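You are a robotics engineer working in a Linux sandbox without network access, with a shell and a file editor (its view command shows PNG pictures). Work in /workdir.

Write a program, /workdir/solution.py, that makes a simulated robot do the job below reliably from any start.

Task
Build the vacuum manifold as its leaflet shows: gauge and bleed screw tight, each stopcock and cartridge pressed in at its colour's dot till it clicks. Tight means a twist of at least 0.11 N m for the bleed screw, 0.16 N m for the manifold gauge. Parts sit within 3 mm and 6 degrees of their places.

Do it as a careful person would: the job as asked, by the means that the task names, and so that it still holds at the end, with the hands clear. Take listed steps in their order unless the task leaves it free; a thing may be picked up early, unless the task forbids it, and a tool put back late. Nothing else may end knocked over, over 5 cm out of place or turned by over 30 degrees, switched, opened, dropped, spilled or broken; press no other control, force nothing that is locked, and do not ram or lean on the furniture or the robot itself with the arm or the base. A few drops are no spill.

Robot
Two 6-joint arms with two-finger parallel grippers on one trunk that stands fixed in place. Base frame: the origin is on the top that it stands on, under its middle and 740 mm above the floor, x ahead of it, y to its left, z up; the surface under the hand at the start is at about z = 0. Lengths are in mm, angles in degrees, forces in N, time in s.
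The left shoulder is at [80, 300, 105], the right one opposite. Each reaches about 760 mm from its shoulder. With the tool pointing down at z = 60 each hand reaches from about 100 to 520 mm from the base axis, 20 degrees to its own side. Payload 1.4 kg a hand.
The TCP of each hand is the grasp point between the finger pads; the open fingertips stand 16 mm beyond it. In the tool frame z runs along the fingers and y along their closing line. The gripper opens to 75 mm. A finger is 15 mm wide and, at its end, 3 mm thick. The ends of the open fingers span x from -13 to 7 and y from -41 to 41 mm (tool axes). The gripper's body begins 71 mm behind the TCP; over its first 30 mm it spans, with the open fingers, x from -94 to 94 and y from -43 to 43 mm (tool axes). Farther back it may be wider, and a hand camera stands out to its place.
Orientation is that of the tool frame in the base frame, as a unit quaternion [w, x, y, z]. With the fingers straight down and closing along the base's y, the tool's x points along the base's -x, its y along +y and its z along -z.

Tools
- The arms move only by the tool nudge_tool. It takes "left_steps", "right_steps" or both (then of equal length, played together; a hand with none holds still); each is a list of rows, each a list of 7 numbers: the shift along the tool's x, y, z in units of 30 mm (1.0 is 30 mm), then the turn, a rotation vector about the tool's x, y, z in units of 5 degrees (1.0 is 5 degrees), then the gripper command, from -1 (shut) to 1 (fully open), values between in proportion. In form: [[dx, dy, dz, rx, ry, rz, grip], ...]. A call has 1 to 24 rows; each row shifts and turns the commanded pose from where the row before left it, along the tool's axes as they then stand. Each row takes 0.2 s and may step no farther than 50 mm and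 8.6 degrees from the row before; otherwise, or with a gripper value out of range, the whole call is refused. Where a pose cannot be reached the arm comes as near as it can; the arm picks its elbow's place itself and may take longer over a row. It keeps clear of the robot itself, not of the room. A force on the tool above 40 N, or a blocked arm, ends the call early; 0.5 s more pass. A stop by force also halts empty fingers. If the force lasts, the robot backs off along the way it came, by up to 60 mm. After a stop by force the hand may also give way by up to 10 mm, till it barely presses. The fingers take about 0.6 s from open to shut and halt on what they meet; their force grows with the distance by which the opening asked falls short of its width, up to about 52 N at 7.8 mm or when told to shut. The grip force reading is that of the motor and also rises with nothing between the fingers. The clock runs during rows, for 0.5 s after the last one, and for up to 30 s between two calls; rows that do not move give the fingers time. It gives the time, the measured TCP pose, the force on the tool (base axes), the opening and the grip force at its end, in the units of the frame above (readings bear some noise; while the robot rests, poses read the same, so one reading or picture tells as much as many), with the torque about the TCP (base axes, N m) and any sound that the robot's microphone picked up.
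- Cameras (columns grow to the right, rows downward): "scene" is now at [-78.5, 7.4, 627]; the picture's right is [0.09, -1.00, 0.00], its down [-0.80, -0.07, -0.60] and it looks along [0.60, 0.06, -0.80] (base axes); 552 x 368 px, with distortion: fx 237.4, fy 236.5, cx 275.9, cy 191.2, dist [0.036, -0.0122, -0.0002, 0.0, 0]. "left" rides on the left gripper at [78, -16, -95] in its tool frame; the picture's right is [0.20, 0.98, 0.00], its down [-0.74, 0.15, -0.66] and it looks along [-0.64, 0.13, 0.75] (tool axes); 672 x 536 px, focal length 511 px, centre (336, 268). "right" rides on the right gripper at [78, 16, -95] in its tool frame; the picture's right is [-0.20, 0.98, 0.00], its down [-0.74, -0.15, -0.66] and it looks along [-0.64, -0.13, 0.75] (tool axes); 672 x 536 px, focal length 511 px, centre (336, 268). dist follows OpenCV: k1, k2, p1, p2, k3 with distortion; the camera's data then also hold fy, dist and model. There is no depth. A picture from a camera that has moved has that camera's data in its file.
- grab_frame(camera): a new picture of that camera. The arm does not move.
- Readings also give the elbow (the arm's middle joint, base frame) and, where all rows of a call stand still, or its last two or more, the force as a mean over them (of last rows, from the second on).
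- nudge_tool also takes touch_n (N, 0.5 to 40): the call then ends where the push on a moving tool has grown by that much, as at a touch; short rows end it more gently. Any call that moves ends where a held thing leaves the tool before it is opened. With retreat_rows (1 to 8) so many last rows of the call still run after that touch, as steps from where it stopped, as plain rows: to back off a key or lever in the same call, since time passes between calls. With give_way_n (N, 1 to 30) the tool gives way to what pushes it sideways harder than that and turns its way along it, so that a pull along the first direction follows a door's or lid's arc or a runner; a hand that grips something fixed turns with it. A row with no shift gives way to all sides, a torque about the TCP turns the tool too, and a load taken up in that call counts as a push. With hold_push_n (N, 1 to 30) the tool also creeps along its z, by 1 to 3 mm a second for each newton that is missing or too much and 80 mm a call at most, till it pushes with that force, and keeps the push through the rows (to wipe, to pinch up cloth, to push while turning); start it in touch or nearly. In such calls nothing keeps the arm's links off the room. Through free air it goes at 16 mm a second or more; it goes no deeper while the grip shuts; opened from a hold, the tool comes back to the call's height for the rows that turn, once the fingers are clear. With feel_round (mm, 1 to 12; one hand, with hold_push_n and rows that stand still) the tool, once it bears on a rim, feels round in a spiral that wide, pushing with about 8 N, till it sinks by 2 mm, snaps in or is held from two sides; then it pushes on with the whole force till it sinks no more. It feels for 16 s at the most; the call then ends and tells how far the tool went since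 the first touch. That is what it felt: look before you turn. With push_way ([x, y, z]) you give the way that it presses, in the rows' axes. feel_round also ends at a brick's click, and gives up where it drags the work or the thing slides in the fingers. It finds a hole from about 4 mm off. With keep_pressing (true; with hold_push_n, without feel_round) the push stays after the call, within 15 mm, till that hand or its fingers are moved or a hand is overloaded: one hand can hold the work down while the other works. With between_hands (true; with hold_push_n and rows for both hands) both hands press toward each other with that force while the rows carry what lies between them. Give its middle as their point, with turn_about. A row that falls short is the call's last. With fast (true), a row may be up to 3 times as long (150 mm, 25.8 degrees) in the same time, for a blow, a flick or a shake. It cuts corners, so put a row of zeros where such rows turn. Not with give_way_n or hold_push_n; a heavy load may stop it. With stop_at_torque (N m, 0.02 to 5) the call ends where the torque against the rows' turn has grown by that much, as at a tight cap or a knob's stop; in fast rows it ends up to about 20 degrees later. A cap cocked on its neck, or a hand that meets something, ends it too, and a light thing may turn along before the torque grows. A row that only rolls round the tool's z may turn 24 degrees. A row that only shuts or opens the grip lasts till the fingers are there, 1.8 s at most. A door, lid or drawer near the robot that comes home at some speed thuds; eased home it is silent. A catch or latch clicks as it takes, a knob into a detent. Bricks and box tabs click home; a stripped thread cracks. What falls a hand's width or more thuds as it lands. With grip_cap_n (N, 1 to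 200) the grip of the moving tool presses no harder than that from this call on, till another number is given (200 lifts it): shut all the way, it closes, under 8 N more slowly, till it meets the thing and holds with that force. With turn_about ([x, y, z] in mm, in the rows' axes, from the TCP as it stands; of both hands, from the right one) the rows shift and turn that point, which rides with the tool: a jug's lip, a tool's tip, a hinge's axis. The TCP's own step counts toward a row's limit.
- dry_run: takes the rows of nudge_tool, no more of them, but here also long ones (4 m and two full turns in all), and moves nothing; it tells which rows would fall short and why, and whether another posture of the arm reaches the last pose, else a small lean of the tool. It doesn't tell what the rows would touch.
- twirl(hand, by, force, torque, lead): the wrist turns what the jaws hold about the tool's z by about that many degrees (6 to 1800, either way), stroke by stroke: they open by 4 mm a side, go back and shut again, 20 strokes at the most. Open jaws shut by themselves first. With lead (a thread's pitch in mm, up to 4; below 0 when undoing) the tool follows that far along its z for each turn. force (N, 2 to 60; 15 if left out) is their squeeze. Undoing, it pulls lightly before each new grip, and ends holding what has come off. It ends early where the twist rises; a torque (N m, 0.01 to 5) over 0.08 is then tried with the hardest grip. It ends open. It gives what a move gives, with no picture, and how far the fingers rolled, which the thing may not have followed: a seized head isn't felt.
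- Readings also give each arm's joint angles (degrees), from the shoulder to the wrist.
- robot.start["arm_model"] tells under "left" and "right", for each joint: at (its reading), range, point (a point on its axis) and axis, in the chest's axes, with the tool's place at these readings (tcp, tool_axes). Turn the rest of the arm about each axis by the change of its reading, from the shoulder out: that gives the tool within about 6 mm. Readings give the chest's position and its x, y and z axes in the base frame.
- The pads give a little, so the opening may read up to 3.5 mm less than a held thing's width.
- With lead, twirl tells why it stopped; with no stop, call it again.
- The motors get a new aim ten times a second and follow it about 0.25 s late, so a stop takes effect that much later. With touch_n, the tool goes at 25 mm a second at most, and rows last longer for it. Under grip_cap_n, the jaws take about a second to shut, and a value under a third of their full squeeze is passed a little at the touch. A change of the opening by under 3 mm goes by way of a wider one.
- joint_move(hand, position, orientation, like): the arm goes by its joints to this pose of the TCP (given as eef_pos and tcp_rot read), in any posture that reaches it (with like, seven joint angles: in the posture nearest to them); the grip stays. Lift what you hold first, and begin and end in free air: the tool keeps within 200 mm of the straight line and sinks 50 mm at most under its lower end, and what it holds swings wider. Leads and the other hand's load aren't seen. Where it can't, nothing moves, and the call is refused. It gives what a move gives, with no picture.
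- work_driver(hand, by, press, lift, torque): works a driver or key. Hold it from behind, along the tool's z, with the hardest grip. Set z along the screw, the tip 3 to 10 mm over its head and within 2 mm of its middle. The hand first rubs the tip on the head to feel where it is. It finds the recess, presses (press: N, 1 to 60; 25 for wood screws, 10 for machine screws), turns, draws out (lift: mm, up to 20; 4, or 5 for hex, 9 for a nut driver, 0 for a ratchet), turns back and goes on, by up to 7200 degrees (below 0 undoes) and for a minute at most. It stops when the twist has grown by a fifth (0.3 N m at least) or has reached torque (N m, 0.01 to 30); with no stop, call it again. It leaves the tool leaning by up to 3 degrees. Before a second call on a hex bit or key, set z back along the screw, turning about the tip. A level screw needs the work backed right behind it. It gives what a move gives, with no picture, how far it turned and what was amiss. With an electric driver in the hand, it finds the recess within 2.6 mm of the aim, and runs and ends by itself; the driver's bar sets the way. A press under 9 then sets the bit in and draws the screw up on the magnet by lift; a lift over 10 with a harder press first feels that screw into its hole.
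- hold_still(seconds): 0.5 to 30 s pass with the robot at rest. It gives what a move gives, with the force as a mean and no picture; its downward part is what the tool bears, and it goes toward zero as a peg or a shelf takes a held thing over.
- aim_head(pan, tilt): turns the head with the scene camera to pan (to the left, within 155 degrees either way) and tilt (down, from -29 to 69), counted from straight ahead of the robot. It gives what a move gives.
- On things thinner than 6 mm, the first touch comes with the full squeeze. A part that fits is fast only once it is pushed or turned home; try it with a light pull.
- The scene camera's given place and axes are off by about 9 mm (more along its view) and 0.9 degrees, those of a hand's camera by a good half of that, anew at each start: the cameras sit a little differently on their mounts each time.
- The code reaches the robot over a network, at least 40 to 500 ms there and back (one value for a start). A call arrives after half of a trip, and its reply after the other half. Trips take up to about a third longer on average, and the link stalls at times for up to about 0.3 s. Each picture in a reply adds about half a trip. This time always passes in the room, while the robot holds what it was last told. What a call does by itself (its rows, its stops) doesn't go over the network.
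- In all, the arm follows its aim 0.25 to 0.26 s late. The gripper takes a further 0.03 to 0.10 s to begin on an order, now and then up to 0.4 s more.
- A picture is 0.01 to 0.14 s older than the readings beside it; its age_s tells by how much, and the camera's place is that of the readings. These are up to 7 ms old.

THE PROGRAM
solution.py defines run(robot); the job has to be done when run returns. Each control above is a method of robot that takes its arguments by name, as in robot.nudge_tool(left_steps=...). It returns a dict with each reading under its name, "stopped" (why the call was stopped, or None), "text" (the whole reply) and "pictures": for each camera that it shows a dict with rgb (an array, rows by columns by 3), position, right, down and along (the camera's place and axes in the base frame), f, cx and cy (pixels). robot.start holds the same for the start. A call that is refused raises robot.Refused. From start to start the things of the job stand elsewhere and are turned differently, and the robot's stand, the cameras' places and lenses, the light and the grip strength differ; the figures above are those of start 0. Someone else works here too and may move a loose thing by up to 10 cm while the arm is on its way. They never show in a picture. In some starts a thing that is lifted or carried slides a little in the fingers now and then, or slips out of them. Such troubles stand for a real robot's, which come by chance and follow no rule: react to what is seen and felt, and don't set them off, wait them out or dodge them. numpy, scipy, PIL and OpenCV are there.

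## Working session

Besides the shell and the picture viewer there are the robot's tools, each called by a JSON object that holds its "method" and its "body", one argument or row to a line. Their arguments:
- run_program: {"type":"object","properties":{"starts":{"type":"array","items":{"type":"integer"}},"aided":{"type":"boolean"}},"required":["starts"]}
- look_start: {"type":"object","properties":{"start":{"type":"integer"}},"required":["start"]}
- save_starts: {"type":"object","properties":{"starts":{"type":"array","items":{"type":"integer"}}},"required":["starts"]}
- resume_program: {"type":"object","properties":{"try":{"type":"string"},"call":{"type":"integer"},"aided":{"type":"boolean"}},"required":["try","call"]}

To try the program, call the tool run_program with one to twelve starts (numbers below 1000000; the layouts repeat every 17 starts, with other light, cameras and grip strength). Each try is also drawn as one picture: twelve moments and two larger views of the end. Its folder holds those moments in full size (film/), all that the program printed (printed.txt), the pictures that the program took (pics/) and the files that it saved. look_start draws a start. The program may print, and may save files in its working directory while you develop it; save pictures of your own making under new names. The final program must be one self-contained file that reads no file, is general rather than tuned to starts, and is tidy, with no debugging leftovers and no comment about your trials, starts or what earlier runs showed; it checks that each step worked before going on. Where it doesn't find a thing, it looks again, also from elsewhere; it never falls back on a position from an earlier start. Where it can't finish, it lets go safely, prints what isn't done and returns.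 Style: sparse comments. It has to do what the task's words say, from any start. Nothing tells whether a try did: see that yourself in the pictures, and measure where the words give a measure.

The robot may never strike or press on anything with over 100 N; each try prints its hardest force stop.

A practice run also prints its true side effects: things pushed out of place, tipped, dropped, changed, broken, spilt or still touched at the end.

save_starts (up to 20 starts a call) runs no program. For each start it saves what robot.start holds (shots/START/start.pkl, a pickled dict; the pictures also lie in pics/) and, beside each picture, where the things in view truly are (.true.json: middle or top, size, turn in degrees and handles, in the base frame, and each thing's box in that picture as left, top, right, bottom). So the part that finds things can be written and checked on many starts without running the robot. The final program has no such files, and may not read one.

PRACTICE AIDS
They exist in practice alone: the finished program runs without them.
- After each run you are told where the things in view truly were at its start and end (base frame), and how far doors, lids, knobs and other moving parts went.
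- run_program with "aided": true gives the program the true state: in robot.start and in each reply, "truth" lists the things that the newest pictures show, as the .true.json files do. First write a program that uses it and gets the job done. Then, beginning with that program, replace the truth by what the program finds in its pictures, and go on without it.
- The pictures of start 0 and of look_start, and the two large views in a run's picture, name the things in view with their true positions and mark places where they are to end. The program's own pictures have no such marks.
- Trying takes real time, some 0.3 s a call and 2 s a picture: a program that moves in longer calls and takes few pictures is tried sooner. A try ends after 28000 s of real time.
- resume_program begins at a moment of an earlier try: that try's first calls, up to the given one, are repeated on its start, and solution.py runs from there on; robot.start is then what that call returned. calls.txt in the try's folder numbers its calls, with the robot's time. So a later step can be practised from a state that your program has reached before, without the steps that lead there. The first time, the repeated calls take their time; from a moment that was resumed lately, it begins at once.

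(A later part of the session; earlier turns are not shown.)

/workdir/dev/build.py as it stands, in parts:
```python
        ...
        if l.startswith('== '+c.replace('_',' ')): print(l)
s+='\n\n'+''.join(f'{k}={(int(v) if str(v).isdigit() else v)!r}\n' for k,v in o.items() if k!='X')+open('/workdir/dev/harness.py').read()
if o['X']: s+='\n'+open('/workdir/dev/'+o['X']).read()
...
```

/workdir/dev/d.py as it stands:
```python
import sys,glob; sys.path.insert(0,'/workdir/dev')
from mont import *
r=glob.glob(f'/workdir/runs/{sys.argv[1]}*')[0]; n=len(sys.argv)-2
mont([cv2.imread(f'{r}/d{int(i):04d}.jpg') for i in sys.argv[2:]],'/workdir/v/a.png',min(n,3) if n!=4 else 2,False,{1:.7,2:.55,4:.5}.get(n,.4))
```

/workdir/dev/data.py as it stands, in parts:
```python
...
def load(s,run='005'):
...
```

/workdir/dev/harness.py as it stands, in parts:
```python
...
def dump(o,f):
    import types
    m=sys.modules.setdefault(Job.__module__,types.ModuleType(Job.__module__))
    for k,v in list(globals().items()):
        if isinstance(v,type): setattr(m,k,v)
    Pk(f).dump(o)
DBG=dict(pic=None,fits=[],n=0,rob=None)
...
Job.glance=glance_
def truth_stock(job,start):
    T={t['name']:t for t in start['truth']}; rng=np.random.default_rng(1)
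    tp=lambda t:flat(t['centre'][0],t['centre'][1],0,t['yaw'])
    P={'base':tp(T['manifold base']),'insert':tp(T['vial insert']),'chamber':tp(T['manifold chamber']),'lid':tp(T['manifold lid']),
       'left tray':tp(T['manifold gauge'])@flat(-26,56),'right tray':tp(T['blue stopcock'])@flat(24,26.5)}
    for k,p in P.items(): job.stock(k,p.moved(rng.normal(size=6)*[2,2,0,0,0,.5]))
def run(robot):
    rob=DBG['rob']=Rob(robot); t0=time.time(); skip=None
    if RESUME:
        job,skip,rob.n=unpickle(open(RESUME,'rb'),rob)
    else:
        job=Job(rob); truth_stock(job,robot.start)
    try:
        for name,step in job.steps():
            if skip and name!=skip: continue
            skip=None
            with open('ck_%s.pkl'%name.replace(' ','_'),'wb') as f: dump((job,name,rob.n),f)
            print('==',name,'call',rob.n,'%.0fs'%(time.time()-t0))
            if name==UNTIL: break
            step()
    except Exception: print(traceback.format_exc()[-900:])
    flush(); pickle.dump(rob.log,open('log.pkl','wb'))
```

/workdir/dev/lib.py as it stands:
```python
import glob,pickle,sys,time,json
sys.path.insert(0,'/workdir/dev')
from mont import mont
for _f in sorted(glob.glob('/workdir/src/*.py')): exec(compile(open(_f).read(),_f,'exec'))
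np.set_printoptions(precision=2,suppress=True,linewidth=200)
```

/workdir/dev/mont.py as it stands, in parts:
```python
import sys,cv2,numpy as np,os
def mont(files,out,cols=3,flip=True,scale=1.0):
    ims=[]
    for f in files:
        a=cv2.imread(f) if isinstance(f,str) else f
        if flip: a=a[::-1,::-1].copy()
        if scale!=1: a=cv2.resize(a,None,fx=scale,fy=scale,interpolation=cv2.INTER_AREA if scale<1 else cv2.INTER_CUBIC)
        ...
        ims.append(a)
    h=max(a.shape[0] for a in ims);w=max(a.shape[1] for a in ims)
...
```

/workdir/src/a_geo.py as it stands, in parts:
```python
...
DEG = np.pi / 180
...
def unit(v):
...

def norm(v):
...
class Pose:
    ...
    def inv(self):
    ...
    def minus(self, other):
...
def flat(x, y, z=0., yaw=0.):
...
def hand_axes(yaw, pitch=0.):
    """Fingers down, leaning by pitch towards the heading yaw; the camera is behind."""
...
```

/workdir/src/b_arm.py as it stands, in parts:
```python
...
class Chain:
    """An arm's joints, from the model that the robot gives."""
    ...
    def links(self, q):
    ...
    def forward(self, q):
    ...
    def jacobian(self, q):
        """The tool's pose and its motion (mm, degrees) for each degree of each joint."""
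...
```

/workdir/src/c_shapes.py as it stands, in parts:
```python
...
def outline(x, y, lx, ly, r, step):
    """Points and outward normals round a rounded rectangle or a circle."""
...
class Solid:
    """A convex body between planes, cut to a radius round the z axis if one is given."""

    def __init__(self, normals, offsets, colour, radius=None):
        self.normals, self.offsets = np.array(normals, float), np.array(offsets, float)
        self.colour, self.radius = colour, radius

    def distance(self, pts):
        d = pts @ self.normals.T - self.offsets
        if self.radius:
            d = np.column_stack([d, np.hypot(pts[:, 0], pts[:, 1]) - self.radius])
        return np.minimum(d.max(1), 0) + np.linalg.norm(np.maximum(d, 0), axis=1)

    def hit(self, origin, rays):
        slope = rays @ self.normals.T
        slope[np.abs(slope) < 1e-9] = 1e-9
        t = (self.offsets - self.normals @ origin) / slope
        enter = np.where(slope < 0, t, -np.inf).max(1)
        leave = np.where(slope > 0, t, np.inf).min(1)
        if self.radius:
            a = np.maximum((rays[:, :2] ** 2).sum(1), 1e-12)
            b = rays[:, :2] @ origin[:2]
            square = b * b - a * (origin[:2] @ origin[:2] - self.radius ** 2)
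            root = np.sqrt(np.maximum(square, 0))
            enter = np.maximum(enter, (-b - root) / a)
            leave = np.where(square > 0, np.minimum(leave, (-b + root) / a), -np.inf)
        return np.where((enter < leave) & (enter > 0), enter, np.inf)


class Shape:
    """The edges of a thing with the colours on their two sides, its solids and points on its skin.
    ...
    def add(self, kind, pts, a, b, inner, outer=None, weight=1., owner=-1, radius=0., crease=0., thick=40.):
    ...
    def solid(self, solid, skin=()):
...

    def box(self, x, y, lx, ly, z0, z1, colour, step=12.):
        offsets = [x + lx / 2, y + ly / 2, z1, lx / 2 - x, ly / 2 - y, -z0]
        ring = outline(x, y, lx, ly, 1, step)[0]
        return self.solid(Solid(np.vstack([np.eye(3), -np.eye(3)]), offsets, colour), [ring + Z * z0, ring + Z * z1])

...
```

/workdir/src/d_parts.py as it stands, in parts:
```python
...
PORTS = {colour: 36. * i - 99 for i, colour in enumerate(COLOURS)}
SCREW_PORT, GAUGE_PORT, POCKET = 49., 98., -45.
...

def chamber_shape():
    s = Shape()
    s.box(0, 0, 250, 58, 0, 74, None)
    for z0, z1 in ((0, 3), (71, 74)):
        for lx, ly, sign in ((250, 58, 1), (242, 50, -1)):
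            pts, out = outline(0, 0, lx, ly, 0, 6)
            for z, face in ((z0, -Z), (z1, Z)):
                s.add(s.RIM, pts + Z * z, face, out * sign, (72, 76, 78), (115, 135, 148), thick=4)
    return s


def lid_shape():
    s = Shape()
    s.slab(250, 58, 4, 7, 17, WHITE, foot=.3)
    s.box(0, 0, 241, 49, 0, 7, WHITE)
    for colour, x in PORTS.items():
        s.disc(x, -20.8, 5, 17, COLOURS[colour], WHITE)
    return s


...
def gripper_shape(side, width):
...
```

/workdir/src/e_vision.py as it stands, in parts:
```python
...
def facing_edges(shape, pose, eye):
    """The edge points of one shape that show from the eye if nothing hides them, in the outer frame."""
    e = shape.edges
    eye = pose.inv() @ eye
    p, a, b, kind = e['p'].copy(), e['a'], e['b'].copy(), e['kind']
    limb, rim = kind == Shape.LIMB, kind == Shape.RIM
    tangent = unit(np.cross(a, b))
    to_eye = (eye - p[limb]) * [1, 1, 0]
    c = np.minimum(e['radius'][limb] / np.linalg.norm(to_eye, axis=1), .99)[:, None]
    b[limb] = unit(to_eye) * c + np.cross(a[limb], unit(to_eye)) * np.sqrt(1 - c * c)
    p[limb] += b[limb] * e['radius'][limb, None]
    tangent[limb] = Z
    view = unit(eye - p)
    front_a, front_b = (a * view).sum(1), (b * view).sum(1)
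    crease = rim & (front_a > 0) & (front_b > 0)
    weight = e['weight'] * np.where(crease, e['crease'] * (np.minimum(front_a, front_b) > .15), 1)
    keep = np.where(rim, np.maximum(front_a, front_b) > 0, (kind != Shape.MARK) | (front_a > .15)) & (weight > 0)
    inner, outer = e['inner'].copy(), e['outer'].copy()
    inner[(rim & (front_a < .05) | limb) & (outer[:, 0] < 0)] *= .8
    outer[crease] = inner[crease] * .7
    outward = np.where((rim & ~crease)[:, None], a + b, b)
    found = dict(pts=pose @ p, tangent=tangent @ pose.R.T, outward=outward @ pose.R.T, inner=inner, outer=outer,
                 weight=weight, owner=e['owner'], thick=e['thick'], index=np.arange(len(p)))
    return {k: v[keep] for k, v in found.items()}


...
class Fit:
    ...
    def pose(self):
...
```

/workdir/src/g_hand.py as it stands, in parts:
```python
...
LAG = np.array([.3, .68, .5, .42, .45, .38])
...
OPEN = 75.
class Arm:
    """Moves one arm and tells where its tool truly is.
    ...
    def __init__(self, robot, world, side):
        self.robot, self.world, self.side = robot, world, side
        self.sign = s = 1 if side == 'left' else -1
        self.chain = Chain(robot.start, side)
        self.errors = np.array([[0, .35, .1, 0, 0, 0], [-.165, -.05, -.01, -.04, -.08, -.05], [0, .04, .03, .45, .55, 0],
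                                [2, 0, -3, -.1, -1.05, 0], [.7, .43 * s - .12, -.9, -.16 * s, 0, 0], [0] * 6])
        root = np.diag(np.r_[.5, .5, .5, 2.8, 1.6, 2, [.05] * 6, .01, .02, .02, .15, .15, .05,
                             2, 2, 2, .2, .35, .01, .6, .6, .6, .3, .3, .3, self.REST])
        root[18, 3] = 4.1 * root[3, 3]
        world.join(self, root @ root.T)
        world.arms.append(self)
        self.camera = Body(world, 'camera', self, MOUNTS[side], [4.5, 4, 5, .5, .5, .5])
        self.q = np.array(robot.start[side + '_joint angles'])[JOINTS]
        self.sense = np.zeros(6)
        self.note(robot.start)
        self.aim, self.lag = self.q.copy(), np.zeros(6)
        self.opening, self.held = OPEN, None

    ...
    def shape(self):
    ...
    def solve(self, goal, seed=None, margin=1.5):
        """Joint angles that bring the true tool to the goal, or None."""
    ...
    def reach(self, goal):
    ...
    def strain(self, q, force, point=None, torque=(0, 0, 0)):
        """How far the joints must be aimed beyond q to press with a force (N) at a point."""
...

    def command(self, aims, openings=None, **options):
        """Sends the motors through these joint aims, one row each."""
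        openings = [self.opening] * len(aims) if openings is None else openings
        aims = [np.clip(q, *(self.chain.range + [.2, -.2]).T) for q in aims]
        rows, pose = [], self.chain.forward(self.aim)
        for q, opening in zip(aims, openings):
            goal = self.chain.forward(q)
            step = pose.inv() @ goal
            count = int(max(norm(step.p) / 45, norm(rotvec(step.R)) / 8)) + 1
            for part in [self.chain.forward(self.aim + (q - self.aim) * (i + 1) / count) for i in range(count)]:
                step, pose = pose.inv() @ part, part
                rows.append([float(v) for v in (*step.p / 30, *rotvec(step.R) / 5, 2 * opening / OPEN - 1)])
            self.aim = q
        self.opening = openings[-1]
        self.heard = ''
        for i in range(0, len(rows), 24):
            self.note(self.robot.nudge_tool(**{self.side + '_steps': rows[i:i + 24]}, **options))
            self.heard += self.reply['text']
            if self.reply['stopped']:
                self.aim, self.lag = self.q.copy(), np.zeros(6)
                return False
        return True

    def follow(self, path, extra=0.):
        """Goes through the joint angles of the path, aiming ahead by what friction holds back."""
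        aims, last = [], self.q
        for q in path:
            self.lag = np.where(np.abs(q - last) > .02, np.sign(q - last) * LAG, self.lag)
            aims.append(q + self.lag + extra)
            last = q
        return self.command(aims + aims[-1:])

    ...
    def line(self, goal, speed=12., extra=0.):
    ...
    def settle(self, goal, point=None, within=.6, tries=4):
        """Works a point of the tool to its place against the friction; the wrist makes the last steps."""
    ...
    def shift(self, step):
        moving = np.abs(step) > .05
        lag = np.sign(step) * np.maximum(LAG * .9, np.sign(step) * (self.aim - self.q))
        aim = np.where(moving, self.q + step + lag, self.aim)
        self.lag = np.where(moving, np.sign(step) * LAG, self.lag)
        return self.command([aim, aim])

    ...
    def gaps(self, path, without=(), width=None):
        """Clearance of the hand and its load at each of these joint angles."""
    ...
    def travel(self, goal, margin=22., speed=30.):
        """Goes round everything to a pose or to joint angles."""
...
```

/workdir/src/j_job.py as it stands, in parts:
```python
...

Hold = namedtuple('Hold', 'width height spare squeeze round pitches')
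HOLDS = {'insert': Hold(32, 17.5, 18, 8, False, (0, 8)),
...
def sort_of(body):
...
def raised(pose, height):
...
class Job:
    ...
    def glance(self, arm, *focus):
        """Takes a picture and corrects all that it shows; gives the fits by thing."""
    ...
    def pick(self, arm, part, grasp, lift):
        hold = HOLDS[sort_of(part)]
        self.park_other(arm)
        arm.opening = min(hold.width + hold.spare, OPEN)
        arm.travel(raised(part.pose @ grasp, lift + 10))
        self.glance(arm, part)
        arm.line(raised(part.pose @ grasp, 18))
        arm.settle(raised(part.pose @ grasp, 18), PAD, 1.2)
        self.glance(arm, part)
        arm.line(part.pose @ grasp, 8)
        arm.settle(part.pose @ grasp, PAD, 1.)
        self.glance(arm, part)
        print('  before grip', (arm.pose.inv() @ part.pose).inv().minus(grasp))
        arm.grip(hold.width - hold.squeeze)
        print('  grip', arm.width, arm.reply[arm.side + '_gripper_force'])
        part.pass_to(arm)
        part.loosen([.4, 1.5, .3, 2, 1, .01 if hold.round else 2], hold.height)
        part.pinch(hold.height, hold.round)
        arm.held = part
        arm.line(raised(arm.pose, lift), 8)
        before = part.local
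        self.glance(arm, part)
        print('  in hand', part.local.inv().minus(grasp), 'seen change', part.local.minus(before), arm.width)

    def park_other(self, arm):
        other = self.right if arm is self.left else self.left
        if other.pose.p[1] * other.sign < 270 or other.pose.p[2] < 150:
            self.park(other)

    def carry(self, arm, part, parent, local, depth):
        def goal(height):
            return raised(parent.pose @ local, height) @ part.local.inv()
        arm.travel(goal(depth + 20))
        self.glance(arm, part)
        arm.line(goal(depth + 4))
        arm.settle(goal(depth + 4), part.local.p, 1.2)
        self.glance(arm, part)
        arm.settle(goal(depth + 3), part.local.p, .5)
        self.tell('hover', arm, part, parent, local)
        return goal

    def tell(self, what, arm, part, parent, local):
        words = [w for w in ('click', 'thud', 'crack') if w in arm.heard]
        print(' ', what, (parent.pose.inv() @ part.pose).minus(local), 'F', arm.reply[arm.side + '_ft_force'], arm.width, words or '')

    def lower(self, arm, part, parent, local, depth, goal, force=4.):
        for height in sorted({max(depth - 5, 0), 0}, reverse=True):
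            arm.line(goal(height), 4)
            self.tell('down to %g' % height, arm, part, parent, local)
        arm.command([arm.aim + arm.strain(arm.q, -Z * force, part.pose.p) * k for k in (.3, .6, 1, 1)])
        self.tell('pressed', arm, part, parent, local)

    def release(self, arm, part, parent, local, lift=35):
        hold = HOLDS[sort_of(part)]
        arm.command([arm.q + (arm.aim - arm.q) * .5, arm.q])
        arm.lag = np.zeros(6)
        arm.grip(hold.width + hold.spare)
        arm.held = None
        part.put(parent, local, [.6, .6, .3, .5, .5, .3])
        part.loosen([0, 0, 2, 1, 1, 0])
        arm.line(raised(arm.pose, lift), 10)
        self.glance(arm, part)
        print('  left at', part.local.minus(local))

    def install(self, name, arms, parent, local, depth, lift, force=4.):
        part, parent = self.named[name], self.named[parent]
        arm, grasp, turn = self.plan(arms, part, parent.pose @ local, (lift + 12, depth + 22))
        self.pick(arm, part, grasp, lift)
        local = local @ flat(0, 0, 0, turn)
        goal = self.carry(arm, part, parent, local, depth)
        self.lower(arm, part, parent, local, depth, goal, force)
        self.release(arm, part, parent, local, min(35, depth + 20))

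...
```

View /workdir/v/a.png

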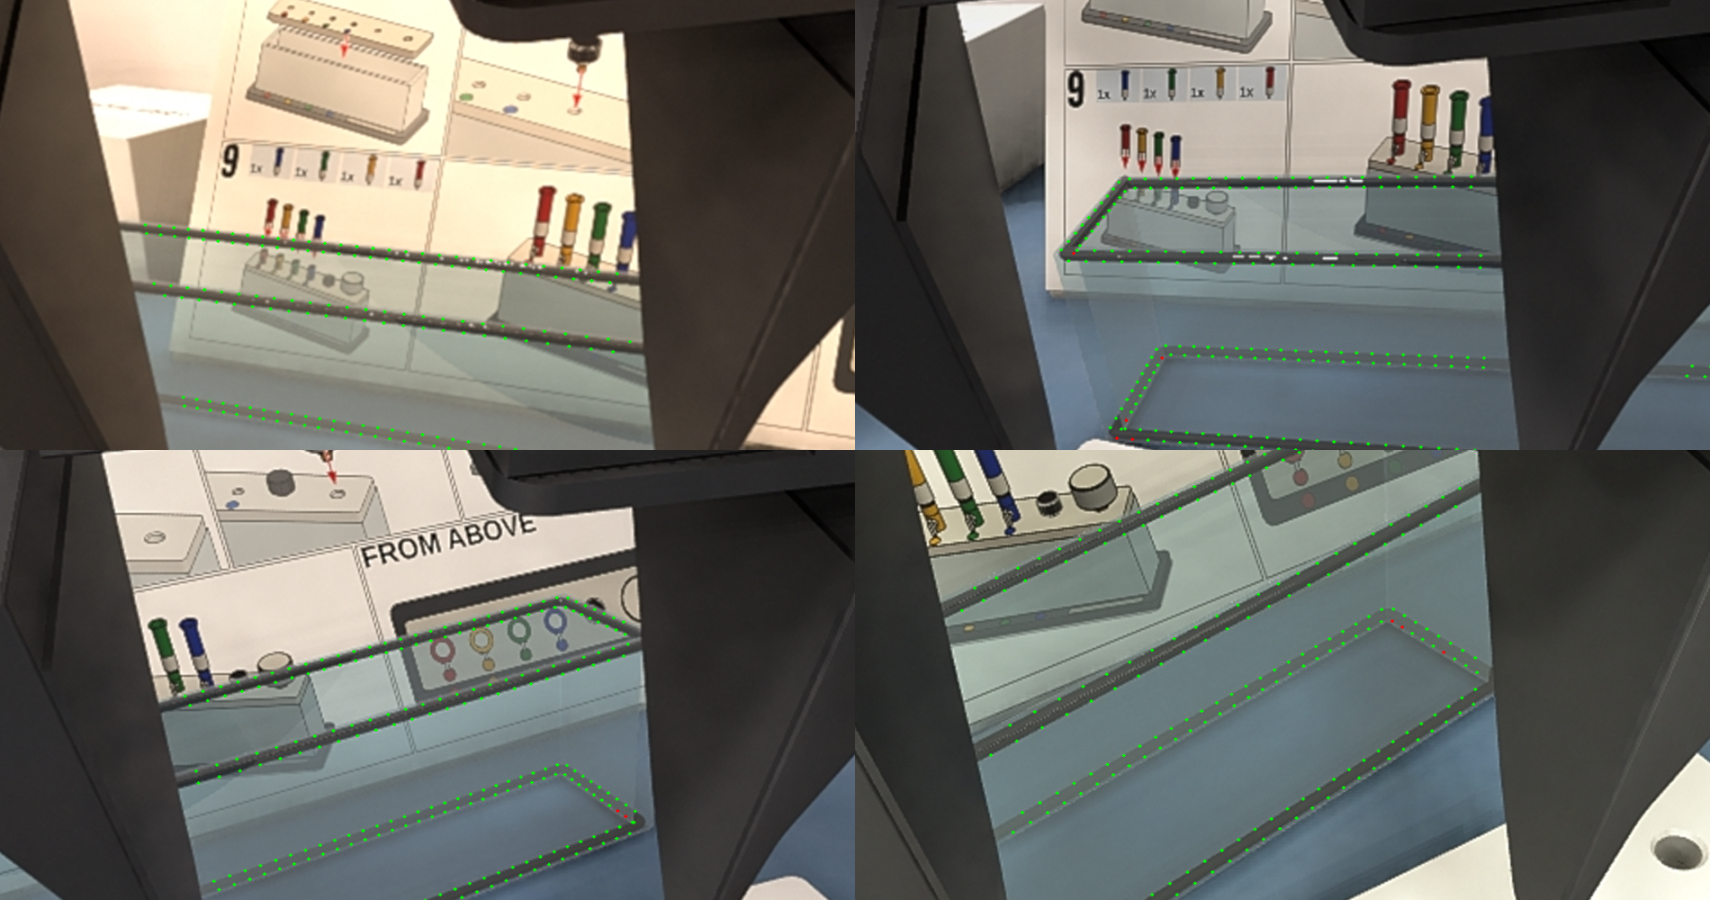

